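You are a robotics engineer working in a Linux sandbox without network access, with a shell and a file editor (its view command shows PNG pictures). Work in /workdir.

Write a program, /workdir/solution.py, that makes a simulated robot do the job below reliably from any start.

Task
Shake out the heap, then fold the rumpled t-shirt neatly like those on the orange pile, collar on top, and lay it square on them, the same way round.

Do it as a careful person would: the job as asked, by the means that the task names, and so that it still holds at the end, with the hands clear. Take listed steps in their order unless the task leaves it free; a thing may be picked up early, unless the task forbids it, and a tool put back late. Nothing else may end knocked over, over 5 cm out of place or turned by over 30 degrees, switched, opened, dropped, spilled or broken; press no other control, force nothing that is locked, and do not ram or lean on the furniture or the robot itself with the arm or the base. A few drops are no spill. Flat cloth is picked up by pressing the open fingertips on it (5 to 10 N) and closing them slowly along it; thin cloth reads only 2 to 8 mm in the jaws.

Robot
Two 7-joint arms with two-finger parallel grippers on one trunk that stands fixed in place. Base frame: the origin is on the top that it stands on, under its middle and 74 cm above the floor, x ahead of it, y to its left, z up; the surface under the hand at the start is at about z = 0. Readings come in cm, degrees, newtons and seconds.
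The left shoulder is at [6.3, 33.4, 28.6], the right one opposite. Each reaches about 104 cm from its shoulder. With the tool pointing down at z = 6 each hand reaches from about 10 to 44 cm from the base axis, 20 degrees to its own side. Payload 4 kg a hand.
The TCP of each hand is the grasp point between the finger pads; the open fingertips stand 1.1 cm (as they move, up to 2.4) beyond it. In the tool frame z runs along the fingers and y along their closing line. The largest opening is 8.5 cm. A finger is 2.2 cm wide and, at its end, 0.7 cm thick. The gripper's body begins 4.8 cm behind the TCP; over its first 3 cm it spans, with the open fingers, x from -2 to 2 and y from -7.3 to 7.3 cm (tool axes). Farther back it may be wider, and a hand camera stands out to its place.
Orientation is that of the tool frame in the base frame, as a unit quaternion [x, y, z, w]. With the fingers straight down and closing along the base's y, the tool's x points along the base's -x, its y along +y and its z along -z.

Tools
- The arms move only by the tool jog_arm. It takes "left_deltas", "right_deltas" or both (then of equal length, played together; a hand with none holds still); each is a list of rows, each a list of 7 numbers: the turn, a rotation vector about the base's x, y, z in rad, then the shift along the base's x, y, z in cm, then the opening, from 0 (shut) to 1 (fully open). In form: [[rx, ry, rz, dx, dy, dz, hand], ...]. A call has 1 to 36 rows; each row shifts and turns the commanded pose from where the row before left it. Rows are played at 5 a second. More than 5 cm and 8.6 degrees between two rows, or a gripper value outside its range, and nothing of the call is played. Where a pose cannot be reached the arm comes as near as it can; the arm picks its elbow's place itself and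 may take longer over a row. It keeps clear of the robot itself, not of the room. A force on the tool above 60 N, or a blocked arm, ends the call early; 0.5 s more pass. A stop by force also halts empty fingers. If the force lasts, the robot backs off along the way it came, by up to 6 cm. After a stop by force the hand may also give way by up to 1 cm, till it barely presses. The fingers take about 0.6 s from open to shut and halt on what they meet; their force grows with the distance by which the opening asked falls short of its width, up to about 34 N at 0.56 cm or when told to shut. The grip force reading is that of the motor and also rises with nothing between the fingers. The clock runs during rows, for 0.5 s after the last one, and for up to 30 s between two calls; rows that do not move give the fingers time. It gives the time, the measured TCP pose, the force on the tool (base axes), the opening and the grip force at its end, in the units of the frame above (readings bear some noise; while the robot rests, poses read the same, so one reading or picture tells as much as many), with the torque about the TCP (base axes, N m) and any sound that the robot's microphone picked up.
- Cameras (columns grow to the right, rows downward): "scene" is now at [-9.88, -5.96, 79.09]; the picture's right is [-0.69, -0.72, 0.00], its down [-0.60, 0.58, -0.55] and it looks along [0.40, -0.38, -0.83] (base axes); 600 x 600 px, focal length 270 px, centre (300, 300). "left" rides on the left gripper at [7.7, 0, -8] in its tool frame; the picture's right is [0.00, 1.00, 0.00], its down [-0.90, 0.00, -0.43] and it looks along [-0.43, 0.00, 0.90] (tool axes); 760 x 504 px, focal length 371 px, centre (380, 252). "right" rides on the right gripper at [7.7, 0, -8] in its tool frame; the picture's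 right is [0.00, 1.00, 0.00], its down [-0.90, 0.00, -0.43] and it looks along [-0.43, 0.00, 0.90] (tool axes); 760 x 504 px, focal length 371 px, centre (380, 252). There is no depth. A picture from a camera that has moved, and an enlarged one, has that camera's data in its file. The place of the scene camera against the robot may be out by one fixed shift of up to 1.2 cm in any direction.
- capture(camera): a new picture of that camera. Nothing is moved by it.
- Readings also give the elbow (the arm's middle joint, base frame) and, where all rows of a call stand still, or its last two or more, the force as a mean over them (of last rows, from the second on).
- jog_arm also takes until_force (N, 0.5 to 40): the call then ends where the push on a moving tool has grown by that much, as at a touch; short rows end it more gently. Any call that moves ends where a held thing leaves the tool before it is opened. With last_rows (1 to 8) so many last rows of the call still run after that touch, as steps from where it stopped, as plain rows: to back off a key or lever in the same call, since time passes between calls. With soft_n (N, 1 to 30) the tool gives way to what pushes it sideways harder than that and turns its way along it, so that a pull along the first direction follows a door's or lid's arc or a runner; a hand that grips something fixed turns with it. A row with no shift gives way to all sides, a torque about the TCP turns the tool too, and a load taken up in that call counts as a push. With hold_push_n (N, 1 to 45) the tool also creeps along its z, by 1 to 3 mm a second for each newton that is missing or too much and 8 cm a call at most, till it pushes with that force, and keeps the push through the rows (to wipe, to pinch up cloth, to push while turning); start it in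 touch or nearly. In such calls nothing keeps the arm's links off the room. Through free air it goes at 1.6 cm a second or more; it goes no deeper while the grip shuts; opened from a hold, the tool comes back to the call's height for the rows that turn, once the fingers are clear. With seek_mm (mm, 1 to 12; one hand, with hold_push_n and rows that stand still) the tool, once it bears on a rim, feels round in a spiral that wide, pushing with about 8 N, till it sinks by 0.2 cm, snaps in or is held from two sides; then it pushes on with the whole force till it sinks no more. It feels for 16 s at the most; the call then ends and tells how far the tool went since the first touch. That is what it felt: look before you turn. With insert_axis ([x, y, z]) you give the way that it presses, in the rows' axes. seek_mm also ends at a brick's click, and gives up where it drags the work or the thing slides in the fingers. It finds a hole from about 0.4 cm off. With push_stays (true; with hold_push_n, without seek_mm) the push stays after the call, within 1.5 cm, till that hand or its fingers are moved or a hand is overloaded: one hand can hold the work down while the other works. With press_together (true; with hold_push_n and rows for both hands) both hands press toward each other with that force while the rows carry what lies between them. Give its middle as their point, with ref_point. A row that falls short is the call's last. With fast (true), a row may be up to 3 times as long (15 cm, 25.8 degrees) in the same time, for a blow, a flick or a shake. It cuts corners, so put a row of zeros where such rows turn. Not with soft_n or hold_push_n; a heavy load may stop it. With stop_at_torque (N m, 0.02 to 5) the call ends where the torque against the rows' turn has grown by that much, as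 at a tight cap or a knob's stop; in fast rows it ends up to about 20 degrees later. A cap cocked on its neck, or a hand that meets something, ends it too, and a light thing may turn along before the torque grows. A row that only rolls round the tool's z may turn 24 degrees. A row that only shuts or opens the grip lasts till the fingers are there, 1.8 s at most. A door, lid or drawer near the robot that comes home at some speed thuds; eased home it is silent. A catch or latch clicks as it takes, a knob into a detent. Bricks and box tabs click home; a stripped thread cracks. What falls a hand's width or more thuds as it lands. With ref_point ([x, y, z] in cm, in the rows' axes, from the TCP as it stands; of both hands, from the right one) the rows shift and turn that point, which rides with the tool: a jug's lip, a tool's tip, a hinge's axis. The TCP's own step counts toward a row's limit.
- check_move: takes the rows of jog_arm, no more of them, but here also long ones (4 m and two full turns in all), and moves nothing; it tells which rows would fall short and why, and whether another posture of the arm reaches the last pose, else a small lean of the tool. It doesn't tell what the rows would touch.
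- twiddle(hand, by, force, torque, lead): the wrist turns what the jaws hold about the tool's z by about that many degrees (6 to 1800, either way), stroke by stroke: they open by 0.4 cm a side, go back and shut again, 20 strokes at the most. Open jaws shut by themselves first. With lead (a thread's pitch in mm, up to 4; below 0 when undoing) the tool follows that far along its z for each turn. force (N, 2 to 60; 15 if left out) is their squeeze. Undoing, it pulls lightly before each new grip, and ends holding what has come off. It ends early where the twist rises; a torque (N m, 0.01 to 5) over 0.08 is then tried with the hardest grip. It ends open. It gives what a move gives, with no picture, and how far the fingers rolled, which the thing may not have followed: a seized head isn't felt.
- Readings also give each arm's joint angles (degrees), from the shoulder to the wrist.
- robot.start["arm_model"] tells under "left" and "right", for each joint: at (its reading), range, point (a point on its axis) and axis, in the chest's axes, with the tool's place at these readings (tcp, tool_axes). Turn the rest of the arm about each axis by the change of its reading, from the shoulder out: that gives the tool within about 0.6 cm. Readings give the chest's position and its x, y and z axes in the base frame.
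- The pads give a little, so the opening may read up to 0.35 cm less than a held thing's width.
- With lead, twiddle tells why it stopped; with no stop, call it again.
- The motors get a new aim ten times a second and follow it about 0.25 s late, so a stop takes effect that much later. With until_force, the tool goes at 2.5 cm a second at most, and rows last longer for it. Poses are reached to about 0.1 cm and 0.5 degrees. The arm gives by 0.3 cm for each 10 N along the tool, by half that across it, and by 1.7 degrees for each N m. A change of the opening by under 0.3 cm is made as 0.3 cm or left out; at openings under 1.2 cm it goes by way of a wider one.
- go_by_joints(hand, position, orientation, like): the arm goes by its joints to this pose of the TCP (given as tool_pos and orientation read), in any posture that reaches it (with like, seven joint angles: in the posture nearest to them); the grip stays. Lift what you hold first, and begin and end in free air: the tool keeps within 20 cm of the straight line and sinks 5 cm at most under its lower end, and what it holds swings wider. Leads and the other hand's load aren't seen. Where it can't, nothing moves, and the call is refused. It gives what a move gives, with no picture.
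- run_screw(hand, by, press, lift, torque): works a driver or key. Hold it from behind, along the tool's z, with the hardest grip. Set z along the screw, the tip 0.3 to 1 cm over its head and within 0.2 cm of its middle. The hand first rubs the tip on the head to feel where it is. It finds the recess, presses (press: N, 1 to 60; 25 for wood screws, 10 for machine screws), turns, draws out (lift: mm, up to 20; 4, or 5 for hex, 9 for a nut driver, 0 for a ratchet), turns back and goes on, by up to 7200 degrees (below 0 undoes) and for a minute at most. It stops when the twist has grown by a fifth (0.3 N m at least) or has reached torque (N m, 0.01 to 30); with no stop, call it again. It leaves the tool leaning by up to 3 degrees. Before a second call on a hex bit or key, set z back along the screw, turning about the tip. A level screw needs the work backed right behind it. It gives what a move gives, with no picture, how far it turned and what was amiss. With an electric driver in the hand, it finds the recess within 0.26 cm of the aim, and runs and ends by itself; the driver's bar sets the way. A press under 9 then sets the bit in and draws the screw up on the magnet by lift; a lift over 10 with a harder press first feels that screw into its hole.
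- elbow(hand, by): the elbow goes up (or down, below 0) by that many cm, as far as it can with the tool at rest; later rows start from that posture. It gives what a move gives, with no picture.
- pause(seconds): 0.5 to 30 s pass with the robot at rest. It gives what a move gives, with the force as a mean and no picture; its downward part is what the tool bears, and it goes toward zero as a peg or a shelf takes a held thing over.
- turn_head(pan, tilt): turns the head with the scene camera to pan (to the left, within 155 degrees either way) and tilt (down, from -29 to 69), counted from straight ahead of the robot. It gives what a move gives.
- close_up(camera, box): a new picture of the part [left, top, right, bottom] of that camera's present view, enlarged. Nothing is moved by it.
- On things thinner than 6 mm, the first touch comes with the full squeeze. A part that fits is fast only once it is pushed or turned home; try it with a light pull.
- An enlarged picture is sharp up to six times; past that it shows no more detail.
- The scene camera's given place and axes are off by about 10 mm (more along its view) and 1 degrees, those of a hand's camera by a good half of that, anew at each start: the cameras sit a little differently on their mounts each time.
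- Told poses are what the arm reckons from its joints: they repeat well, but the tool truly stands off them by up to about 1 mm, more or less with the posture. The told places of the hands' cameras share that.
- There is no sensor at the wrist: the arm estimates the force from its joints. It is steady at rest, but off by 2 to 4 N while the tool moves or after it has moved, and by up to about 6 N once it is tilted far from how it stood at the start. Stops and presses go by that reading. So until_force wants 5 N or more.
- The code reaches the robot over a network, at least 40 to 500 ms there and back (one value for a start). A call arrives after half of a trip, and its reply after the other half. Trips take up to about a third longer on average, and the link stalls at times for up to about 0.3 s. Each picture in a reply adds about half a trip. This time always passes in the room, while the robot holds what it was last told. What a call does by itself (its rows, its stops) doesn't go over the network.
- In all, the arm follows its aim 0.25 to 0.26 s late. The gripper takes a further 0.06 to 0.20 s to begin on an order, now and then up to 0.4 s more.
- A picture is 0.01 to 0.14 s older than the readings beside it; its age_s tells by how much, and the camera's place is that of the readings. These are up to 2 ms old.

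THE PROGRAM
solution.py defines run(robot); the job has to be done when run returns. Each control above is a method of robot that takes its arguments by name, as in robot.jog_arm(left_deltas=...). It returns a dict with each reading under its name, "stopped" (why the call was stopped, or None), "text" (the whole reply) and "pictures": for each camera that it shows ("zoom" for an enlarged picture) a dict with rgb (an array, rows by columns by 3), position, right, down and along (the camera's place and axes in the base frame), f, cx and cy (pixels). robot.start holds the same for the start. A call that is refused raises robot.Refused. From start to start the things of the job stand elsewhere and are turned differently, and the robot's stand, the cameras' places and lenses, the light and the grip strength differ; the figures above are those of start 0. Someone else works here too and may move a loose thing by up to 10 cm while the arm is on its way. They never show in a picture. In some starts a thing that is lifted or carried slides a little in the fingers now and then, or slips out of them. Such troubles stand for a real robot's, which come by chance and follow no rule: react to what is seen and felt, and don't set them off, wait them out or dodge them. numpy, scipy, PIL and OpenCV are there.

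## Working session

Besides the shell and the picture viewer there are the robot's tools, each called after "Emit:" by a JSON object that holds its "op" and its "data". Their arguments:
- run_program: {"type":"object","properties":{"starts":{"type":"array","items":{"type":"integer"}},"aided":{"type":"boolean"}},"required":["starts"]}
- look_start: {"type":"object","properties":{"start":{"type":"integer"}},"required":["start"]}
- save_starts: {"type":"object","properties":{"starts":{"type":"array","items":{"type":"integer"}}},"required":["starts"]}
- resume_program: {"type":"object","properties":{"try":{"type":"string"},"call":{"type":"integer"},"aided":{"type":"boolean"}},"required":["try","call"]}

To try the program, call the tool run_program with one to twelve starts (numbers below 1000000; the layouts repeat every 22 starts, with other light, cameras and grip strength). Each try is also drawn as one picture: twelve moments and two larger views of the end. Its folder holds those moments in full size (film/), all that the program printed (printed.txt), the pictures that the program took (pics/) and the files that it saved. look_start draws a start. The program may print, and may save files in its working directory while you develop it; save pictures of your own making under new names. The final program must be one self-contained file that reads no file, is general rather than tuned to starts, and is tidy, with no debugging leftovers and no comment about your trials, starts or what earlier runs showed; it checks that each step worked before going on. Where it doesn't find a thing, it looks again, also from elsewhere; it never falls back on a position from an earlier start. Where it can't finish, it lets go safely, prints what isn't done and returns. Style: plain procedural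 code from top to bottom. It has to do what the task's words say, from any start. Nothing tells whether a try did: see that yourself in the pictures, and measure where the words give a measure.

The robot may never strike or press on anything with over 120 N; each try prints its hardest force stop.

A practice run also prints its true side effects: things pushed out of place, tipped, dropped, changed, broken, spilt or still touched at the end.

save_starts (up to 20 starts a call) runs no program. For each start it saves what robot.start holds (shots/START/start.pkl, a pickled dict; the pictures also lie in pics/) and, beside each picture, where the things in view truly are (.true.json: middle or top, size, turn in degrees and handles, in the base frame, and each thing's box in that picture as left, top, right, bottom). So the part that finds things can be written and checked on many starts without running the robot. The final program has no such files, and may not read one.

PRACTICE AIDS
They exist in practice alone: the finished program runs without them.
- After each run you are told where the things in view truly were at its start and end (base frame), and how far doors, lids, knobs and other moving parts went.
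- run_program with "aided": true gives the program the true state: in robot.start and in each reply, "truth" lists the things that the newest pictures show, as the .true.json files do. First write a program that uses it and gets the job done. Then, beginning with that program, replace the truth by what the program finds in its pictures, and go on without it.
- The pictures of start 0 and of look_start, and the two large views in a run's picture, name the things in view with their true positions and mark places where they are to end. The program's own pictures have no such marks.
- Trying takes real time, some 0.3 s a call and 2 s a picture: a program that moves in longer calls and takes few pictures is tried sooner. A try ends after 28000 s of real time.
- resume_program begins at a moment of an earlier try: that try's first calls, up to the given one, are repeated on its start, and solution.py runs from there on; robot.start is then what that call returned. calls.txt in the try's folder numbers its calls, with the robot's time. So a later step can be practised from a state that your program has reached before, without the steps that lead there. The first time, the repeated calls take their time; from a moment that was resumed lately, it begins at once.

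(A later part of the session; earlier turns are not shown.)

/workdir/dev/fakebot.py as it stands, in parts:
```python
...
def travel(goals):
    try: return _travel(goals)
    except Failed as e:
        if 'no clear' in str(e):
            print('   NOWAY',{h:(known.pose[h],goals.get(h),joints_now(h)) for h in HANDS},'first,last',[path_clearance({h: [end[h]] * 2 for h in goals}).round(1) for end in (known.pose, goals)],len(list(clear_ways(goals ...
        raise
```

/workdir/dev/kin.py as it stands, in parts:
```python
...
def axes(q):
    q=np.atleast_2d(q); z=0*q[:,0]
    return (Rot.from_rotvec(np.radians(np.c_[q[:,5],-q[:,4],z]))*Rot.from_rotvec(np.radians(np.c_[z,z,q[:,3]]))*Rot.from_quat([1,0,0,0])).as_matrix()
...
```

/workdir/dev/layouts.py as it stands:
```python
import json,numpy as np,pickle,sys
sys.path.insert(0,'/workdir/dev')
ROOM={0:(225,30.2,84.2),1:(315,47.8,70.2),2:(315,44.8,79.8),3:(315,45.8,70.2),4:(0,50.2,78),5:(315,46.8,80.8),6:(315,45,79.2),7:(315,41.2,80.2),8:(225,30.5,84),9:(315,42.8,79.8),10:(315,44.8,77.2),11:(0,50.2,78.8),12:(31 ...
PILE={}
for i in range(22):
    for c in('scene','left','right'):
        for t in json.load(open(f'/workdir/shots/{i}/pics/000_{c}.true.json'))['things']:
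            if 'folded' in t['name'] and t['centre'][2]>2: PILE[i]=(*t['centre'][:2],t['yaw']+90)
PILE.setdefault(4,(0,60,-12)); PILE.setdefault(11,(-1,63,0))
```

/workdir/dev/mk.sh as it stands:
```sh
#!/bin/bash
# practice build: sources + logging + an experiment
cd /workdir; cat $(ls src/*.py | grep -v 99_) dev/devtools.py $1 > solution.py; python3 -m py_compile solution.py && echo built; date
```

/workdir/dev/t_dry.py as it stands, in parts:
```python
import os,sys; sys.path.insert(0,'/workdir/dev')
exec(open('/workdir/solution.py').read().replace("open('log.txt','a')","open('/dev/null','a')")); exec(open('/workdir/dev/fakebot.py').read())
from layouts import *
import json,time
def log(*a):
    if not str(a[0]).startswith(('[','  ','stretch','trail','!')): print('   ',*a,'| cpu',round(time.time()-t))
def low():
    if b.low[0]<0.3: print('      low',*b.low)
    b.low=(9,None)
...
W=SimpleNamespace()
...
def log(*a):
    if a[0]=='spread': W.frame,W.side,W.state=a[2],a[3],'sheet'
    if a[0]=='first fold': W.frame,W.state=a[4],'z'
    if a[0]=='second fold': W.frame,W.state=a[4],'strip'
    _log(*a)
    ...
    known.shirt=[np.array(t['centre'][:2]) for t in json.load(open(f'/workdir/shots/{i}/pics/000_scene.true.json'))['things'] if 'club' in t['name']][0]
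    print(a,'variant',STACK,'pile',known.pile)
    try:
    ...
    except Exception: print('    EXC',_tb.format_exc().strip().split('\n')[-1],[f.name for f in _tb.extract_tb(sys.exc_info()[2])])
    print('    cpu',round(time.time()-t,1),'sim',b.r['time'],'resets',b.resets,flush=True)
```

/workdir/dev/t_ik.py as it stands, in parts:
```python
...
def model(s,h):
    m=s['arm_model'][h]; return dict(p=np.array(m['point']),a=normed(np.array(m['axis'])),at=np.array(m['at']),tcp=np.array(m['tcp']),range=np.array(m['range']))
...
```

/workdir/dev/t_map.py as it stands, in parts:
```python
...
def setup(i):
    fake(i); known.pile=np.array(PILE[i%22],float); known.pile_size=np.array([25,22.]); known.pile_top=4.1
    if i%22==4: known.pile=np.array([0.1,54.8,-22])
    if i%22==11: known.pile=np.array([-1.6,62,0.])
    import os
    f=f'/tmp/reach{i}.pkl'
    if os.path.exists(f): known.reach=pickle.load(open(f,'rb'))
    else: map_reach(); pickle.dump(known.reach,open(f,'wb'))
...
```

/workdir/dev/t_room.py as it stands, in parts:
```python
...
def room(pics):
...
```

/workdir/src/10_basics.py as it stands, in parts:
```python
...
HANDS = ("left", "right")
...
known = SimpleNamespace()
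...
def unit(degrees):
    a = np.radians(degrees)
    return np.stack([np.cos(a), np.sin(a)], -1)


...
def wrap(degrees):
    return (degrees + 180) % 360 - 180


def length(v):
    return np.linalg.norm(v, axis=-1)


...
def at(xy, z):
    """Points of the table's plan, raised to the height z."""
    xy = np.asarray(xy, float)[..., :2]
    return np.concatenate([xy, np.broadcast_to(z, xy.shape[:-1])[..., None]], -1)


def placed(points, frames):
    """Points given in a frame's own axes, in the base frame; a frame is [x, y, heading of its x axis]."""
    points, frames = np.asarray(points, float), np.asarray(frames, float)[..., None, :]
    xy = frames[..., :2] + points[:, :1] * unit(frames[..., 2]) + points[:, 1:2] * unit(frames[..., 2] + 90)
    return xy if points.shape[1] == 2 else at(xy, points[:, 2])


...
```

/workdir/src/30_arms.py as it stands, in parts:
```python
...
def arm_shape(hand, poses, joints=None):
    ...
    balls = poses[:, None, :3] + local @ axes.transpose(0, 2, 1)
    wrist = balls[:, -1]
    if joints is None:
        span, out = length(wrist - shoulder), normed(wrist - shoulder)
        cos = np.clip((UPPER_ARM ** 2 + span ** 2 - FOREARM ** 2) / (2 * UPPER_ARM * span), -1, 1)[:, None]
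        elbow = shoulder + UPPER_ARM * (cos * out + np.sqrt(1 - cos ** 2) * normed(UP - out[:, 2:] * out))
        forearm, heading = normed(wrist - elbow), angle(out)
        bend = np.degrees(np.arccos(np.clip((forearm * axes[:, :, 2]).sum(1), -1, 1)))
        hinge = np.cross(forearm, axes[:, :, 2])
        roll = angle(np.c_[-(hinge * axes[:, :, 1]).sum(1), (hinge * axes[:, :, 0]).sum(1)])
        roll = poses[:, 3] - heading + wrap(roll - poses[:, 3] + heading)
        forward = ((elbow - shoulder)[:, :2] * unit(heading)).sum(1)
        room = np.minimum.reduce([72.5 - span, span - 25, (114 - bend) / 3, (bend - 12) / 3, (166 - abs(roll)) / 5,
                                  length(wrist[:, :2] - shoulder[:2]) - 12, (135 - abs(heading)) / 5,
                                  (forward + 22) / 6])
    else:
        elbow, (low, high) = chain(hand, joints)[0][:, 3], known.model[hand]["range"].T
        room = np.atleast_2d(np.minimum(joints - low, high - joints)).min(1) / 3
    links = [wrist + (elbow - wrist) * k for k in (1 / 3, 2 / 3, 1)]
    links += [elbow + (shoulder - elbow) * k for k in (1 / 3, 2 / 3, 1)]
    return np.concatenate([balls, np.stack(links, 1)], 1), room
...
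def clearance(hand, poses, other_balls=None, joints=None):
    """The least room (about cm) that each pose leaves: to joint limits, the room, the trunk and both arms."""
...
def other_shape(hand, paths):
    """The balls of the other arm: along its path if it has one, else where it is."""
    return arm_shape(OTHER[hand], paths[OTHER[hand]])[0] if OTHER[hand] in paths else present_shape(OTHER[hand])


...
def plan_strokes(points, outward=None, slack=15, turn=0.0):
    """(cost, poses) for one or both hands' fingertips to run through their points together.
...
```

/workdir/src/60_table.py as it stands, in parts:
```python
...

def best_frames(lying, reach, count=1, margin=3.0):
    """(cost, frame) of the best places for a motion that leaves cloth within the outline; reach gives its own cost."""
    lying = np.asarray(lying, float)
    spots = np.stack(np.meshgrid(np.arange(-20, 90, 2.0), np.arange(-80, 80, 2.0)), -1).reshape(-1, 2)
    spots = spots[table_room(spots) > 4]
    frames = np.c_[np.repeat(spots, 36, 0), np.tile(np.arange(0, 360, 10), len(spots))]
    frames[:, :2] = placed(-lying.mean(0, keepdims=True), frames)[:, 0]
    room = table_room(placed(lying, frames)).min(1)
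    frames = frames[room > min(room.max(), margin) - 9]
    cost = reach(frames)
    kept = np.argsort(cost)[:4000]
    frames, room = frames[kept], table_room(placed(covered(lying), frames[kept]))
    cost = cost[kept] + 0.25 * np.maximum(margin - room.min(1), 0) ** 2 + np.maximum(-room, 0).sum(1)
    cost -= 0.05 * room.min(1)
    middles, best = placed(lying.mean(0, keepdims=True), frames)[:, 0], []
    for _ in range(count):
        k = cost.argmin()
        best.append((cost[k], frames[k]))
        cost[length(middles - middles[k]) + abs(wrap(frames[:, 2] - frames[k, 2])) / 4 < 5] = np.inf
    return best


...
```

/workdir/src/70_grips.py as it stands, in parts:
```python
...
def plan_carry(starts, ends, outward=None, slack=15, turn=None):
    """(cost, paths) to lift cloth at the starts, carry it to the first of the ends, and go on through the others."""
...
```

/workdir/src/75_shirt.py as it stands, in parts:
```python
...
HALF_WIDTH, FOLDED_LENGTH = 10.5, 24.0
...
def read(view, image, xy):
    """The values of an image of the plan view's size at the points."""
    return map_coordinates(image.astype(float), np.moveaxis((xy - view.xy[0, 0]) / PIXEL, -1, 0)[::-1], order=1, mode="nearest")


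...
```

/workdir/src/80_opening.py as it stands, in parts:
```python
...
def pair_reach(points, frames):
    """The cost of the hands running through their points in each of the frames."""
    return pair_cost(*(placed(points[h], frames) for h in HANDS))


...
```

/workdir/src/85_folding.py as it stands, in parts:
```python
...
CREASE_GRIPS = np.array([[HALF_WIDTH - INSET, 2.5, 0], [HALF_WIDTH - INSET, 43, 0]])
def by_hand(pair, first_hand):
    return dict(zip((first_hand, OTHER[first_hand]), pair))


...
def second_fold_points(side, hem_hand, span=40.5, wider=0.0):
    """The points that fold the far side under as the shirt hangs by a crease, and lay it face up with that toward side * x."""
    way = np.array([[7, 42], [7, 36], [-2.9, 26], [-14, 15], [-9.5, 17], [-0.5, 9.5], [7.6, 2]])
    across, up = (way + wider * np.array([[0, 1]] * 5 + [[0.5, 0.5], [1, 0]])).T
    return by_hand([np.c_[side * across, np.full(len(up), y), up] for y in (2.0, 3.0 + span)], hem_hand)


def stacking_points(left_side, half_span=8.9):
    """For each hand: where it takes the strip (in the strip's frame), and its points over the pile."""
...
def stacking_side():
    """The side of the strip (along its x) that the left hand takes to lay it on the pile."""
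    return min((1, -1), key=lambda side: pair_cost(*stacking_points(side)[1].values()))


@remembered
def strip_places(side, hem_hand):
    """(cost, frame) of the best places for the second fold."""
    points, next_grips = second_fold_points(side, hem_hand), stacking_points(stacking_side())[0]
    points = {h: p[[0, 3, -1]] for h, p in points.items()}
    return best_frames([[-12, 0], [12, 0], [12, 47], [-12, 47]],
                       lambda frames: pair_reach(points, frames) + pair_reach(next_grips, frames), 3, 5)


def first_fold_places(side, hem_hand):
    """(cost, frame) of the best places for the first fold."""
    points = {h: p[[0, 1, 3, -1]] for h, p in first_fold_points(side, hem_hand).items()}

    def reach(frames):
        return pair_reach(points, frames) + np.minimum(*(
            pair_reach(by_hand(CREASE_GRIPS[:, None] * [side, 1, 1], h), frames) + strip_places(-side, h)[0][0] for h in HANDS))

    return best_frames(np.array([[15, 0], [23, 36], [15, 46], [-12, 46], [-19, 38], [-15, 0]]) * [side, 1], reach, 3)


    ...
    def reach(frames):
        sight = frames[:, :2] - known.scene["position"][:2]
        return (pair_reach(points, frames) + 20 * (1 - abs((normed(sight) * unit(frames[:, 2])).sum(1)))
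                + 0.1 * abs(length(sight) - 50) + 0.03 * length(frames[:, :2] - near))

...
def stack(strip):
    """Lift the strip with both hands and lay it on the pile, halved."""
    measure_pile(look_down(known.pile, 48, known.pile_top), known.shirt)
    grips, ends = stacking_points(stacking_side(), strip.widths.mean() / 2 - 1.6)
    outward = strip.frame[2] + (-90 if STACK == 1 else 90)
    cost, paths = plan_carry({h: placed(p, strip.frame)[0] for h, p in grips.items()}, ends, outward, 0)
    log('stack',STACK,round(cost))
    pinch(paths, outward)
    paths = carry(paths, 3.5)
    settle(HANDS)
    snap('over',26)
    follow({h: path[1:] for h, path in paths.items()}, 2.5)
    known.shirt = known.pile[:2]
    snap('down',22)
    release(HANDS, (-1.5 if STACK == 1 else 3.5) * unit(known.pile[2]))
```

View /workdir/view/m.png

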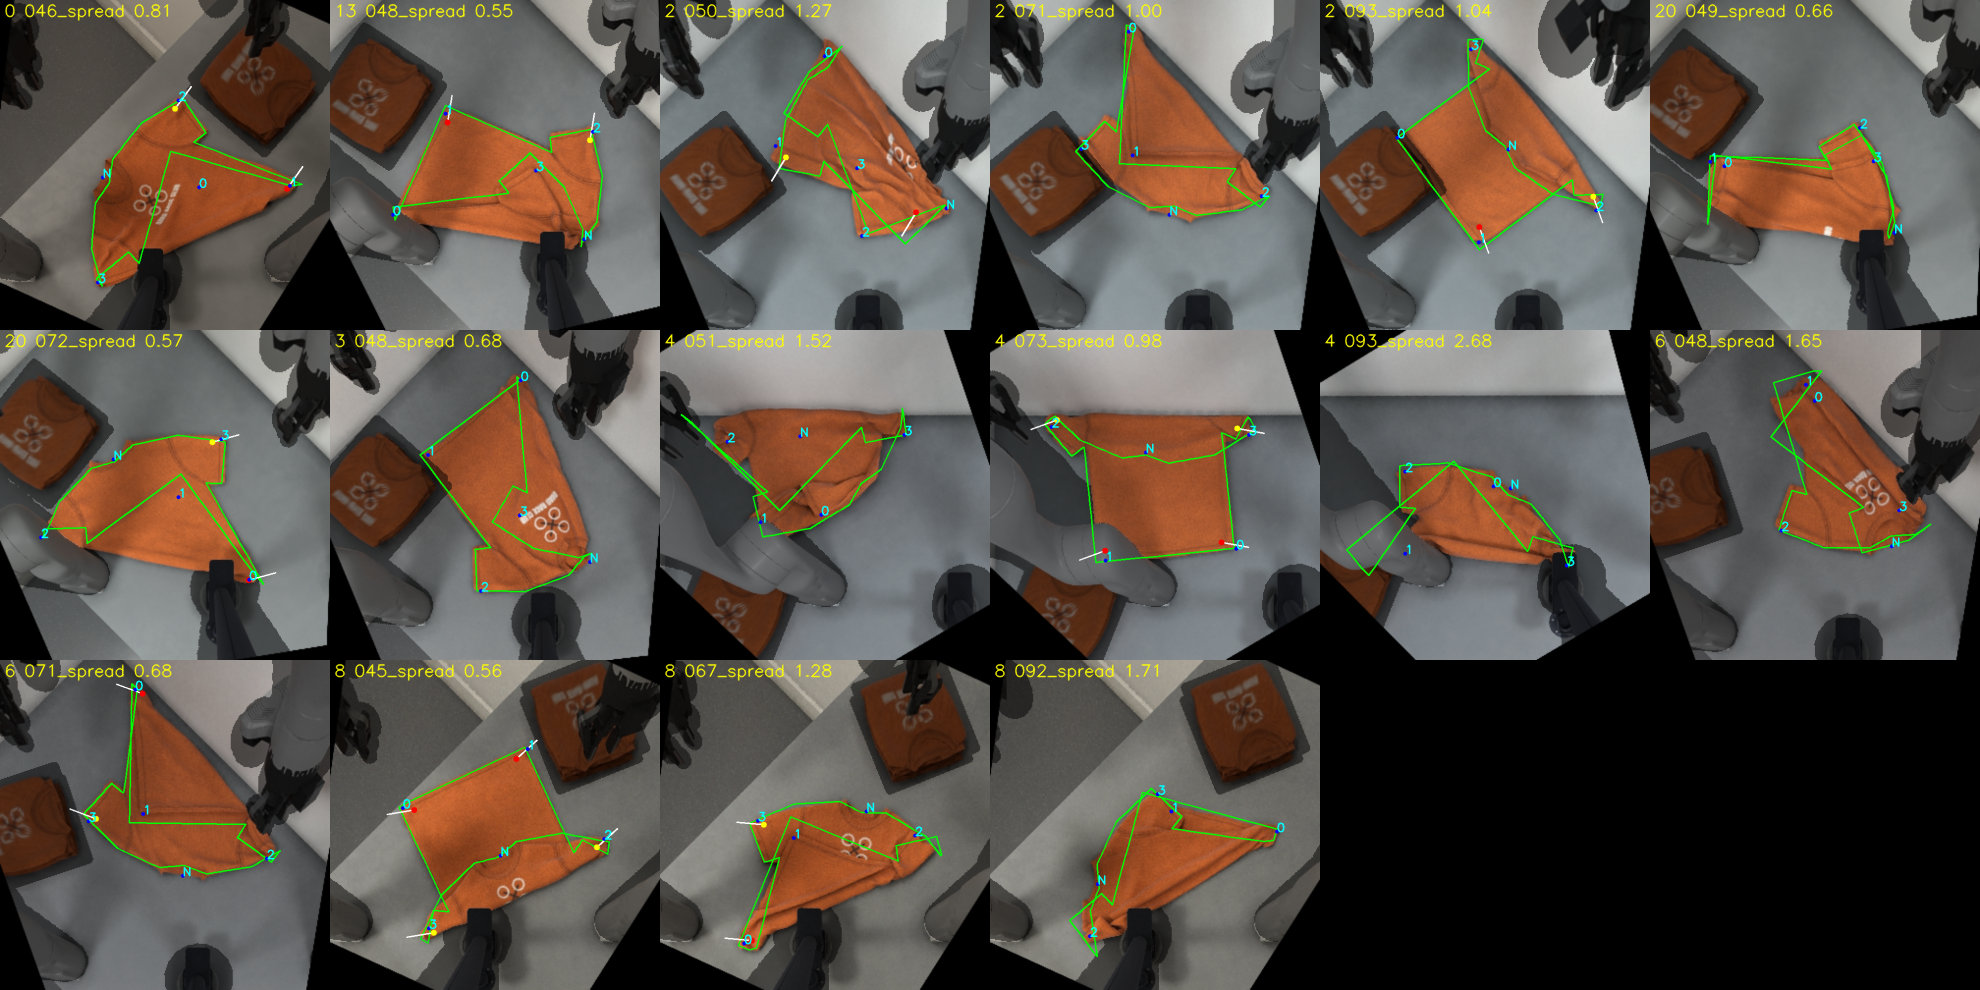

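```bash
cd /workdir; python3 - <<'EOF'
def sub(f,a,b):
    s=open(f).read(); assert a in s,(f,a); open(f,'w').write(s.replace(a,b))
f='/workdir/src/30_arms.py'
sub(f,'''        hinge = np.cross(forearm, axes[:, :, 2])
''','''        hinge, level = np.cross(forearm, axes[:, :, 2]), at(unit(heading + 90), 0)
        hinge = hinge * np.sign((hinge * level).sum(1, keepdims=True) + 0.1) + 0.05 * level
''')
sub(f,"(114 - bend) / 3, (bend - 12) / 3, (166 - abs(roll)) / 5,","(114 - bend) / 3, 1.6 + bend / 12, (166 - abs(roll)) / 5,")
sub('/workdir/dev/fakebot.py',"        if 'no clear' in str(e):\n","        if 'no clear' in str(e) and os.environ.get('V'):\n")
sub('/workdir/dev/t_dry.py',"    if a[0]=='spread':","    if a[0]=='FAILED':\n        W.n+=2\n        if W.n>7: raise SystemError('loop')\n    if a[0]=='spread':")
sub('/workdir/dev/t_dry.py',"'trail','!')","'trail','!','PINCH')")
EOF
cat > dev/t_stack.py <<'EOF'
exec(open('/workdir/dev/t_map.py').read().split("if __name__")[0])
def setup2(i):
    setup(i); known.pile_size=np.array([23,21.])
    if abs(wrap(known.pile[2]-known.room[0]))>90: known.pile[2]+=180
if __name__=='__main__':
  print(known.__dict__.keys() if 0 else '')
  for i in map(int,sys.argv[1:]):
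    setup2(i); print(i,known.pile,known.model['left']['range'].tolist() if i==0 else '')
    for STACK in (1,2):
        side=stacking_side(); grips,ends=stacking_points(side)
        c,p=plan_strokes({h:ends[h][::-1] for h in HANDS},known.pile[2],0)
        print(' ',STACK,'side',side,'pile part',round(c),{h:clearance(h,p[h],other_shape(h,p))[::-1] for h in HANDS},'lean',length(p['right'][::-1,4:6]))
        for hem in HANDS:
            strip_places.cache_clear()
            for rough,f in strip_places(1,hem):
                st={h:placed(g,f)[0] for h,g in grips.items()}; c,p=plan_carry(st,ends,f[2]+(-90 if STACK==1 else 90),0)
                print('     ',hem,round(rough),f,round(c),np.min([clearance(h,p[h],other_shape(h,p)) for h in HANDS],0))
EOF
rm -f /tmp/reach*.pkl; python3 dev/t_stack.py 0 1 20
```

```text
0 [ 49.7 -25.7 232. ] [[-175.0, 175.0], [-126.0, 126.0], [-175.0, 175.0], [2.0, 145.0], [-175.0, 175.0], [-117.0, 117.0], [-175.0, 175.0]]
  1 side 1 pile part 5 {'left': array([3. , 4.3, 3.8, 3.8, 3.8]), 'right': array([3. , 4.4, 3.8, 3.8, 3.8])} lean [0. 0. 0. 0. 0.]
      left 27 [48.  -9.1 50. ] 126 [1.4 3.8 5.7 4.9 4.4 1.5 1.8 2.3 3.1 3.5]
      left 36 [ 43.1 -10.   40. ] 130 [-1.4  2.8  5.   4.3  4.4  1.5  1.8  2.3  3.1  3.5]
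      left 37 [ 55.1  -3.9 100. ] 11 [2.8 3.4 3.5 2.7 4.9 4.6 6.1 5.6 4.8 4.6]
      right 19 [ 28.1 -23.1  10. ] 438 [-4.5  2.2 -0.2  4.3  4.8  1.5  1.8  2.3  3.1  3.5]
      right 20 [ 34.  -20.1  20. ] 282 [-2.   3.2  1.5  2.3  4.4  1.5  1.8  2.3  3.1  3.5]
      right 24 [ 50.4   1.8 120. ] 9 [3.3 3.5 3.5 3.5 5.1 4.  6.  5.9 5.2 5. ]
  2 side 1 pile part 16 {'left': array([2.8, 2.9, 6.2, 3.9, 6.1, 5.3, 4.5]), 'right': array([3.1, 3.2, 6.2, 3.9, 4.4, 6.2, 5.3])} lean [20. 10.  0.  0. 10. 10. 10.]
      left 31 [48.  -9.1 50. ] 273 [-0.9  2.8  3.5  2.   0.9  1.8  3.   4.9  4.7  4.7  4.6  3. ]
      left 41 [ 55.1  -3.9 100. ] 1041 [-3.7  2.4  2.4 -0.4  0.6  2.6  2.9  5.3  5.2  5.1  3.8  2.9]
      left 43 [ 43.1 -14.   40. ] 205 [0.5 2.9 3.2 1.7 0.8 1.8 3.  4.9 4.7 4.7 4.6 3. ]
      right 22 [ 34.  -52.1  20. ] 580 [-0.9  0.5  0.5 -1.8  1.3  2.   2.7  3.3  4.7  4.4  4.1  2. ]
      right 23 [ 32.  -46.1  20. ] 564 [-3.5 -1.1  4.2 -1.8  1.1  2.   2.7  3.3  4.7  4.4  4.1  2. ]
      right 24 [ 30.1 -49.1  10. ] 469 [-3.3 -0.3  4.8  0.1  0.7  2.3  2.   2.6  4.2  4.3  3.4  2.3]
1 [ 32.7  38.8 -41. ] 
  1 side -1 pile part 524 {'left': array([ 2.9,  3.1,  3.5,  2.1, -4.3]), 'right': array([ 3.5,  3.5,  3.5,  3.6, -4.3])} lean [42. 42. 42. 30.  0.]
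      left 4 [ 12.5   8.  270. ] 20 [3.2 3.5 5.  4.8 3.5 2.7 3.1 3.2 4.  3.4]
      left 5 [ 16.9   5.9 280. ] 19 [3.4 3.5 3.5 5.  4.3 2.7 3.1 3.2 3.4 3.6]
      left 6 [ 10.9   5.9 280. ] 19 [3.5 3.6 3.6 3.5 4.  2.7 3.1 3.2 3.4 3.6]
      right 1 [ 28.   -7.1 310. ] 46 [0.7 1.8 1.8 4.6 5.4 2.7 3.1 3.2 4.  3.4]
      right 1 [ 28.9 -12.  320. ] 59 [0.9 2.  2.  4.3 5.2 2.7 3.1 3.2 4.  3.4]
      right 1 [ 32.9  -8.  320. ] 58 [0.9 2.  2.  4.3 5.4 2.7 3.1 3.2 4.  3.4]
  2 side -1 pile part 32 {'left': array([3.6, 4.2, 2.7, 3.1, 3. , 2.7, 2. ]), 'right': array([4.4, 4.4, 4.2, 1.7, 3.9, 3.1, 1.5])} lean [55. 55. 42. 42. 42. 42. 40.]
      left 5 [ 14.5  10.  270. ] 198 [-0.4  1.7  1.7  4.   2.8  3.   3.7  2.7  1.1  3.   4.3  3.8]
      left 7 [ 12.9   3.9 280. ] 141 [0.4 2.6 2.6 4.6 3.3 3.  3.7 2.7 1.1 3.  4.3 3.8]
      left 8 [ 12.9  12.1 260. ] 214 [-0.4  1.6  1.6  3.8  2.5  3.   3.7  2.7  1.1  3.   4.3  3.8]
      right 3 [ 28.   -7.1 310. ] 454 [-4.4  3.7  2.4  4.2  4.1  4.   3.7  2.7  3.1  3.   3.9  3.8]
      right 3 [ 28.9 -12.  320. ] 339 [-2.6  1.4  1.4  4.4  3.5  3.   4.3  3.7  1.1  3.7  3.9  3.9]
      right 3 [ 21.6  -3.8 300. ] 198 [0.  3.8 4.9 4.  4.6 4.  3.7 2.7 1.1 3.  4.3 3.8]
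20 [ 40.3  44.4 -37. ] 
  1 side -1 pile part 294 {'left': array([ 2.6,  2.9,  4.4,  3.4, -1.9]), 'right': array([ 4.4,  4.4,  4. ,  4.4, -2.1])} lean [42. 42. 42. 30. 10.]
      left 5 [ 12.9   7.9 280. ] 20 [2.5 3.  3.6 3.5 4.2 2.2 2.5 2.7 3.2 2.9]
      left 5 [ 14.5  14.  270. ] 20 [3.3 3.6 3.6 3.5 3.3 2.2 2.5 2.7 3.2 2.9]
      left 6 [ 10.5   8.  270. ] 20 [2.6 3.2 3.6 3.5 3.7 2.2 2.5 2.7 3.2 2.9]
      right 1 [ 26.   -7.1 310. ] 121 [-0.7  2.5  1.7  4.7  5.6  2.2  2.5  2.7  3.2  2.9]
      right 1 [ 30.   -3.1 310. ] 114 [-0.7  1.7  1.7  4.9  5.5  2.2  2.5  2.7  3.2  2.9]
      right 1 [ 34.    0.9 310. ] 114 [-0.7  1.7  1.7  5.2  5.3  2.2  2.5  2.7  3.2  2.9]
  2 side -1 pile part 27 {'left': array([2.7, 4.2, 3.9, 3.7, 3.7, 3. , 2.6]), 'right': array([3.8, 5.7, 4.4, 1.5, 3.2, 2.7, 2.3])} lean [55. 55. 55. 55. 55. 42. 40.]
      left 7 [ 12.9   7.9 280. ] 105 [2.8 2.7 3.3 3.5 3.4 3.8 4.  3.6 2.5 3.7 3.6 2.8]
      left 7 [ 14.5  14.  270. ] 107 [1.5 3.3 3.3 3.6 3.4 3.8 4.  3.6 3.8 3.7 3.6 2.8]
      left 8 [ 10.5   8.  270. ] 148 [0.1 2.3 2.3 4.2 4.4 3.8 4.  3.6 3.8 3.7 3.6 2.8]
      right 3 [ 26.   -7.1 310. ] 333 [-2.8  2.7  3.   5.   5.2  2.8  2.8  3.9  4.4  4.2  4.1  2.7]
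      right 3 [ 15.9   2.  290. ] 108 [2.5 2.6 2.7 4.4 3.5 4.  4.  3.6 3.8 3.7 3.6 2.8]
      right 3 [ 21.6  -1.8 300. ] 226 [-0.9  2.6  2.6  4.2  4.8  4.   4.   3.6  3.8  3.7  3.6  2.8]
```

```bash
cd /workdir; python3 - <<'EOF'
def sub(f,a,b):
    s=open(f).read(); assert a in s,(f,a); open(f,'w').write(s.replace(a,b))
f='/workdir/src/85_folding.py'
s=open(f).read(); i=s.index('@remembered\ndef strip_places'); j=s.index('def first_fold_places')
s=s[:i]+'''def plan_stacking(frame, width=2 * HALF_WIDTH):
    """(cost, paths, outward) to take the strip that lies in the frame to the pile."""
    grips, ends = stacking_points(stacking_side(), width / 2 - 1.6)
    outward = frame[2] + (-90 if STACK == 1 else 90)
    return (*plan_carry({h: placed(p, frame)[0] for h, p in grips.items()}, ends, outward, 0), outward)


def second_fold_reach(side, hem_hand, frames):
    return pair_reach({h: p[[0, 3, -1]] for h, p in second_fold_points(side, hem_hand).items()}, frames)


@remembered
def strip_frames():
    """Frames for the strip, and for each the cost of its lying there and being taken to the pile."""
    def fold_reach(frames):
        return np.minimum(*(second_fold_reach(1, h, frames) + second_fold_reach(-1, h, frames) for h in HANDS)) / 2

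    grips = stacking_points(stacking_side())[0]
    places = best_frames([[-12, 0], [12, 0], [12, 47], [-12, 47]],
                         lambda frames: fold_reach(frames) + pair_reach(grips, frames), 18, 4, 9)
    frames = np.array([frame for _, frame in places])
    return frames, np.array([cost + 0.5 * plan_stacking(frame)[0] for cost, frame in places]) - fold_reach(frames)


def strip_places(side, hem_hand):
    """(cost, frame) of the best places for the second fold."""
    frames, costs = strip_frames()
    costs = costs + second_fold_reach(side, hem_hand, frames)
    return [(costs[k], frames[k]) for k in np.argsort(costs)[:3]]


'''+s[j:]
s=s.replace('''    grips, ends = stacking_points(stacking_side(), strip.widths.mean() / 2 - 1.6)
    outward = strip.frame[2] + (-90 if STACK == 1 else 90)
    cost, paths = plan_carry({h: placed(p, strip.frame)[0] for h, p in grips.items()}, ends, outward, 0)
''','''    cost, paths, outward = plan_stacking(strip.frame, strip.widths.mean())
''')
s=s.replace('''    def reach(frames):
        return pair_reach(points, frames) + np.minimum(*(
            pair_reach(by_hand(CREASE_GRIPS[:, None] * [side, 1, 1], h), frames) + strip_places(-side, h)[0][0] for h in HANDS))
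''','''    def reach(frames):
        return pair_reach(points, frames) + np.minimum(*(
            pair_reach(by_hand(CREASE_GRIPS[:, None] * [side, 1, 1], h), frames) + strip_places(-side, h)[0][0] for h in HANDS))
''')
open(f,'w').write(s)
f='/workdir/src/60_table.py'
sub(f,'count=1, margin=3.0):','count=1, margin=3.0, apart=5.0):')
sub(f,'/ 4 < 5] = np.inf','/ 4 < apart] = np.inf')
sub('/workdir/dev/t_dry.py','strip_places.cache_clear()','strip_frames.cache_clear()')
s=open('/workdir/dev/t_stack.py').read(); s=s[:s.index("if __name__=='__main__'")]+'''if __name__=='__main__':
  for i in map(int,sys.argv[1:]):
    setup2(i)
    for STACK in (1,2):
        strip_frames.cache_clear(); t=time.time(); strip_frames()
        print(i,STACK,round(time.time()-t,1),' | '.join(f'{hem[0]} {c:.0f} {f.round()} {plan_stacking(f)[0]:.0f}' for hem in HANDS for c,f in strip_places(1,hem)[:2]))
'''
open('/workdir/dev/t_stack.py','w').write(s)
EOF
export OMP_NUM_THREADS=1; python3 dev/t_stack.py 0 8 1 2 3 >/tmp/a.txt 2>&1 & python3 dev/t_stack.py 5 6 7 13 17 20 > /tmp/b.txt 2>&1; wait; cat /tmp/a.txt /tmp/b.txt
```

```text
0 1 2.6 l 44 [ 55.  -2. 100.] 10 | l 47 [55. -6. 80.] 14 | r 26 [ 50.   2. 120.] 9 | r 44 [ 43.  12. 140.] 9
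0 2 3.0 l 132 [ 12. -22. 300.] 133 | l 151 [ 40. -20.  30.] 149 | r 111 [ 40. -20.  30.] 149 | r 134 [ 56.  -0. 120.] 164
8 1 2.5 l 37 [ 55.  -4. 100.] 9 | l 39 [53. -6. 80.] 12 | r 23 [ 50.  -0. 120.] 8 | r 38 [53. -6. 80.] 12
8 2 2.1 l 82 [ 47. -16.  40.] 85 | l 140 [ 12. -24. 300.] 166 | r 61 [ 47. -16.  40.] 85 | r 120 [ 38. -22.  30.] 172
1 1 2.1 l 17 [ 14.  16. 250.] 22 | l 21 [ 14.  -0. 290.] 20 | r 12 [ 14.  -0. 290.] 20 | r 12 [ 24.   2. 300.] 19
1 2 3.6 l 57 [  8.  10. 270.] 88 | l 62 [ 23. -16. 320.] 59 | r 34 [ 23. -16. 320.] 59 | r 40 [ 26. -21. 350.] 65
2 1 1.6 l 16 [ 12.  -0. 290.] 9 | l 27 [ 10.  12. 270.] 26 | r 8 [ 12.  -0. 290.] 9 | r 14 [ 30.  -1. 310.] 24
2 2 2.6 l 63 [ 12.  -0. 290.] 99 | l 64 [ 10.  12. 270.] 99 | r 51 [ 22.  -9. 310.] 95 | r 55 [ 12.  -0. 290.] 99
3 1 2.4 l 17 [ 10.  10. 270.] 21 | l 21 [ 16.   2. 290.] 20 | r 11 [ 16.   2. 290.] 20 | r 16 [ 10.  10. 270.] 21
3 2 3.6 l 76 [ 23. -14. 320.] 83 | l 86 [ 10.  10. 270.] 155 | r 46 [ 23. -14. 320.] 83 | r 62 [ 12.  20. 270.] 57
5 1 2.7 l 34 [ 14.  16. 270.] 55 | l 55 [ 12.  22. 250.] 50 | r 32 [ 14.  16. 270.] 55 | r 34 [ 12.  22. 250.] 50
5 2 3.7 l 36 [ 14.  16. 270.] 57 | l 40 [ 16.   4. 290.] 56 | r 25 [ 16.  -5. 310.] 38 | r 30 [ 13.  28. 260.] 31
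6 1 2.7 l 27 [ 14.  19. 230.] 24 | l 40 [ 34.  27. 170.] 26 | r 25 [ 12.  24. 240.] 21 | r 37 [ 14.  19. 230.] 24
6 2 3.3 l 56 [ 14. -19. 310.] 62 | l 59 [ 21. -16. 320.] 56 | r 33 [ 21. -16. 320.] 56 | r 52 [ 12.  30. 250.] 52
7 1 1.7 l 24 [ 14.   6. 290.] 25 | l 39 [ 12.  -4. 300.] 33 | r 14 [ 14.   6. 290.] 25 | r 18 [ 12.  18. 270.] 18
7 2 3.0 l 71 [ 14.   6. 290.] 115 | l 76 [ 20. -14. 330.] 58 | r 34 [ 20. -14. 330.] 58 | r 42 [ 18. -20. 340.] 66
13 1 2.3 l 16 [ 12.  14. 270.] 17 | l 20 [ 14.   2. 290.] 17 | r 10 [ 14.   2. 290.] 17 | r 14 [ 12.  14. 270.] 17
13 2 3.5 l 68 [ 12.  14. 270.] 118 | l 71 [ 22. -16. 330.] 46 | r 27 [ 22. -16. 330.] 46 | r 35 [ 12.  26. 250.] 47
17 1 1.6 l 14 [ 12.  18. 250.] 12 | l 17 [ 14.   2. 290.] 13 | r 8 [ 14.   2. 290.] 13 | r 9 [ 28.   6. 300.] 12
17 2 2.3 l 59 [ 11.   6. 280.] 104 | l 69 [ 12.  10. 290.] 35 | r 40 [ 12.  10. 290.] 35 | r 54 [ 18.  -2. 300.] 102
20 1 1.6 l 17 [ 12.  14. 270.] 20 | l 23 [ 14.   2. 290.] 25 | r 13 [ 22.   8. 290.] 20 | r 13 [ 14.   2. 290.] 25
20 2 2.3 l 62 [ 12.  14. 270.] 106 | l 65 [ 14.   2. 290.] 106 | r 30 [ 22. -16. 330.] 52 | r 30 [ 12.  26. 250.] 39
```

```bash
cd /workdir; sed -i 's/^VARIANT=.*/VARIANT={i:2 if i in(5,6,13,20) else 1 for i in range(22)}/' dev/e5.py
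python3 - <<'EOF'
s=open('/workdir/dev/t_dry.py').read()
s=s.replace('''print('   ',*a,'| cpu',round(time.time()-t))''','''print(short(a),end=' | ')''').replace("print('      low',*b.low)","print('LOW',b.low[0],b.low[1],b.low[2][:3],end=' | ')")
s=s.replace("def log(*a):\n    if not","def short(a):\n    k=a[0]\n    return f'spread {a[4]:.0f}' if k=='spread' else f'take {a[2]:.0f}' if k=='take side' else f'Z{a[1]}{a[2][0]} {a[3]}' if k=='first fold' else f'D {a[3]} {a[4].round()}' if k=='second fold' else ' '.join(map(str,a))\ndef log(*a):\n    if not",1)
s=s.replace("print(a,'variant',STACK,'pile',known.pile)","print(a,end=': ')").replace("print('    cpu'","print('cpu'")
open('/workdir/dev/t_dry.py','w').write(s)
EOF
bash dev/mk.sh dev/e5.py; export OMP_NUM_THREADS=1; python3 dev/t_dry.py 0.0 0.1 1.1 1.2 2.0 2.3 3.1 3.2 5.0 5.3 8.0 8.3 > /tmp/a.txt 2>&1 & python3 dev/t_dry.py 6.0 6.3 7.1 7.2 13.0 13.3 17.1 17.2 20.0 20.3 14.1 18.2 > /tmp/b.txt 2>&1; wait; cat /tmp/a.txt /tmp/b.txt | cut -c1-330
```

```text
built
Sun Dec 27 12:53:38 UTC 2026
0.0: spread 29 | take 26 | Z-1l 80 | D 35 [54. -4. 90.] | stack 1 13 | cpu 21.8 sim 150.0 resets 2
0.1: spread 29 | take 26 | Z1l 33 | D 27 [ 20. -14. 200.] | FAILED no clear way for the hands ['look_down', 'travel', 'travel', 'travel', 'travel'] |     EXC SystemError: loop ['<module>', 'work', 'find_shirt']
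cpu 19.6 sim 124.5 resets 1
1.1: spread 26 | take 10 | Z1l 28 | D 27 [ 14.  -0. 290.] | stack 1 20 | cpu 18.1 sim 149.1 resets 3
1.2: spread 26 | take 20 | Z-1l 23 | D 17 [ 14.  16. 250.] | stack 1 22 | cpu 20.9 sim 149.1 resets 2
2.0: spread 21 | take 10 | Z-1l 29 | D 31 [ 10.  12. 270.] | stack 1 26 | cpu 22.5 sim 153.6 resets 3
2.3: spread 21 | take 40 | Z1l 27 | D 11 [ 36.  26. 160.] | stack 1 29 | cpu 20.6 sim 146.3 resets 2
3.1: spread 28 | LOW -1.6 right [ 8.  3. 27.] | take 19 | Z1l 26 | D 40 [ 16.   2. 290.] | stack 1 20 | cpu 19.2 sim 152.2 resets 3
3.2: spread 28 | LOW -1.6 right [ 8.  3. 27.] | take 131 |    FAIL left room [2.3 2.  1.7] nominal [2.3 2.  1.7]
        pose [ 42.5  33.5   8.3 -45.  -21.2  21.2   3.5] -> [ 42.5  31.5   3.1 -45.  -21.2  21.2   3.5] j [29.4 45.  27.1 98.4 -0.3 63.9 39.7] [30.4 51.  25.2 98.3 -2.9 58.9 37.5] other j [ 34.8  69.2  -5.4  29.2   5.1  81.6 127.5] [ 62.9   8.5   8.1 165.   -0.   -0.    3.5]
        alone [1.7] joint room [15.6]
   FAIL right room [ 0.3 -1.1 -1.1] nominal [ 0.3 -1.1 -1.1]
        pose [ 62.9   8.5   8.1 165.    0.    0.    3.5] -> [ 64.9   8.5   3.  165.    0.    0.    3.5] j [ 34.8  69.2  -5.4  29.2   5.1  81.6 127.5] [ 34.3  76.5  -5.1  21.9   5.   81.6 128.8] other j [29.4 45.  27.1 98.4 -0.3 63.9 39.7] [ 42.5  33.5   8.3 -45.  -21.2  21.2   3.5]
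        alone [-1.1] joint room [6.6]
FAILED an arm would come too near something ['take_side', 'pinch', 'play', 'safe_rows', 'safe_rows'] | take 131 |    FAIL left room [2.3 2.  1.7] nominal [2.3 2.  1.7]
        pose [ 42.5  33.5   8.3 -45.  -21.2  21.2   3.5] -> [ 42.5  31.5   3.1 -45.  -21.2  21.2   3.5] j [28.4 44.8 25.5 98.4  0.8 63.9 38.6] [29.5 50.7 23.7 98.2 -1.6 58.9 36.4] other j [ 34.9  69.2  -5.2  29.2   4.9  81.6 127.6] [ 62.9   8.5   8.1 165.   -0.   -0.    3.5]
        alone [1.7] joint room [15.6]
   FAIL right room [ 0.3 -1.1 -1.1] nominal [ 0.3 -1.1 -1.1]
        pose [ 62.9   8.5   8.1 165.    0.    0.    3.5] -> [ 64.9   8.5   3.  165.    0.    0.    3.5] j [ 34.9  69.2  -5.2  29.2   4.9  81.6 127.6] [ 34.3  76.5  -4.9  21.9   4.8  81.6 128.9] other j [28.4 44.8 25.5 98.4  0.8 63.9 38.6] [ 42.5  33.5   8.3 -45.  -21.2  21.2   3.5]
        alone [-1.1] joint room [6.6]
FAILED an arm would come too near something ['take_side', 'pinch', 'play', 'safe_rows', 'safe_rows'] |     EXC SystemError: loop ['<module>', 'work', 'find_shirt']
cpu 9.5 sim 73.3 resets 0
5.0: spread 20 | take 10 | Z-1l 27 | D 16 [ 16.  -5. 310.] | stack 2 38 | cpu 15.5 sim 154.0 resets 4
5.3: spread 20 | take 34 | Z1r 27 | D 5 [ 16.  -5. 310.] | stack 2 38 | LOW -0.2 right [45. 28. 14.] | cpu 19.9 sim 152.8 resets 4
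8.0: spread 29 | take 44 | Z-1l 94 | D 26 [53. -6. 80.] | stack 1 12 | cpu 19.3 sim 157.5 resets 3
8.3: spread 29 | take 33 | Z1r 26 | D 28 [ 55.  -4. 100.] | stack 1 9 | cpu 14.5 sim 147.1 resets 2
6.0: spread 23 | LOW -0.1 right [10.  3. 32.] | take 11 | Z-1l 35 | D 20 [ 21. -16. 320.] | stack 2 56 | cpu 19.5 sim 159.2 resets 5
6.3: spread 23 | LOW -0.1 right [10.  3. 32.] | take 41 | Z1r 35 | LOW -0.0 right [ 9. 15. 24.] | D 18 [ 21. -16. 320.] | stack 2 56 | cpu 22.1 sim 162.9 resets 7
7.1: spread 28 | take 16 | Z1l 29 | D 92 [ 14.   6. 290.] | stack 1 25 | cpu 19.0 sim 161.6 resets 5
7.2: spread 28 | take 40 | Z-1l 30 | LOW -0.8 left [50. 16.  4.] | D 62 [ 12.  18. 270.] | stack 1 18 | cpu 23.1 sim 163.6 resets 5
13.0: spread 24 | LOW 0.2 right [ 8.  5. 34.] | take 10 | Z-1l 23 | D 37 [ 20. -14. 340.] | stack 2 91 | cpu 18.7 sim 151.6 resets 2
13.3: spread 24 | LOW 0.2 right [ 8.  5. 34.] | take 38 | Z1l 33 | D 35 [ 22. -16. 330.] | stack 2 46 | cpu 20.8 sim 158.2 resets 4
17.1: spread 24 | LOW 0.2 right [ 8.  5. 34.] | take 11 | Z1l 24 | D 62 [ 28.   6. 300.] | stack 1 12 | cpu 17.9 sim 159.4 resets 5
17.2: spread 24 | LOW 0.2 right [ 8.  5. 34.] | take 79 | Z-1r 33 | D 11 [ 14.   2. 290.] | stack 1 13 | cpu 14.1 sim 143.9 resets 2
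20.0: spread 30 | take 41 | Z-1l 16 | D 37 [ 20. -14. 340.] | stack 2 97 | cpu 16.1 sim 160.0 resets 3
20.3: spread 30 | take 41 | Z1l 23 | D 47 [ 22. -16. 330.] | stack 2 52 | cpu 24.0 sim 167.0 resets 6
14.1: spread 57 |    FAIL left room [7.5 6.5 4.6] nominal [4.8 5.3 2.7]
        pose [  9.5 -18.2  40.8 -22.8 -29.8 -38.9   0. ] -> [  6.7 -23.2  40.7 -20.  -38.9 -38.9   0. ] j [ 72.8   9.4  13.6  97.5 -54.2  63.2 -15.5] [ 72.5  17.7  11.7  91.6 -62.8  67.1 -17.3] other j [-24.3 -11.7   5.3  98.   11.1  90.2  57.1] [ 24.6 -50.5  41.4  27.2  -2.  -10.4   0. ]
        alone [6.9] joint room [16.6]
   FAIL right room [ 0.1 -0.9 -1.9] nominal [-1.4 -0.8  1.3]
        pose [ 24.6 -50.5  41.4  27.2  -2.  -10.4   0. ] -> [ 22.8 -55.1  41.3  30.   10.  -17.3   0. ] j [-24.3 -11.7   5.3  98.   11.1  90.2  57.1] [-25.6 -20.8  12.8 106.   12.2  75.8  67.2] other j [ 72.8   9.4  13.6  97.5 -54.2  63.2 -15.5] [  9.5 -18.2  40.8 -22.8 -29.8 -38.9   0. ]
        alone [-1.9] joint room [13.]
FAILED an arm would come too near something ['shake_out', 'spread', 'carry', 'follow', 'play', 'safe_rows', 'safe_rows'] | spread 70 | spread 120 | spread 1149 | spread 37 | LOW 0.1 right [ 25. -51.  41.] | take 25 | Z1r 32 | D 38 [ 58. -48.  60.] |     EXC SystemError: loop ['<module>', 'work', 'find_shirt']
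cpu 22.1 sim 149.1 resets 3
18.2: spread 67 | spread 35 | LOW -1.5 left [ 5. -9. 29.] | take 30 | Z-1r 28 | D 38 [ 55.  -4. 100.] | stack 1 11 | cpu 20.9 sim 156.7 resets 3
```

```bash
cd /workdir; export OMP_NUM_THREADS=1; V=1 python3 dev/t_dry.py 0.1 2>&1 | head -3 | cut -c1-700; V=1 python3 dev/t_dry.py 14.1 2>&1 | tail -3 | cut -c1-300
```

```text
0.1: spread 29 | take 26 | Z1l 33 | D 27 [ 20. -14. 200.] |    NOWAY {'left': (array([ 27.9, -24.8,  32.2, -82.3,  -0. , -20. ,   8.5]), None, array([ 46.3,  34. , -35.9,  66.4,  15. ,  65.6,   4.5])), 'right': (array([ 40.6, -53. ,  22. ,  50. ,  -0. ,  -0. ,   3.5]), array([ 38.1, -71.3,  72. ,  30. ,  48.2, -57.5,   3.5]), array([-26.8,  17.6,   4.5, 102.5,  -1.6,  60. ,  81.8]))} first,last [np.float64(3.9), np.float64(1.4)] 0
   NOWAY {'left': (array([ 27.9, -24.8,  32.2, -82.3,  -0. , -20. ,   8.5]), array([ 27.9, -24.8,  32.2, -82.3,  -0. , -20. ,   8.5]), array([ 46.3,  34. , -35.9,  66.4,  15. ,  65.6,   4.5])), 'right': (array([ 40.6, -53. ,  22. ,  50. ,  -0. ,  -0. ,   3.5]), array([ 38.1, -71.3,  72. ,  30. ,  48.2, -57.5,   3.5]), array([-26.8,  17.6,   4.5, 102.5,  -1.6,  60. ,  81.8]))} first,last [np.float64(3.9), np.float64(1.4)] 0
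FAILED no clear way for the hands ['look_down', 'travel', 'travel', 'travel', 'travel'] |     EXC SystemError: loop ['<module>', 'work', 'find_shirt']
        alone [-1.9] joint room [13.]
FAILED an arm would come too near something ['shake_out', 'spread', 'carry', 'follow', 'play', 'safe_rows', 'safe_rows'] | spread 70 | spread 120 | spread 1149 | spread 37 | LOW 0.1 right [ 25. -51.  41.] | take 25 | Z1r 32 | D 38 [ 58. -48.  60.] |     EXC SystemError: loop ['<module>', 'work', 'fi
cpu 14.8 sim 149.1 resets 3
```

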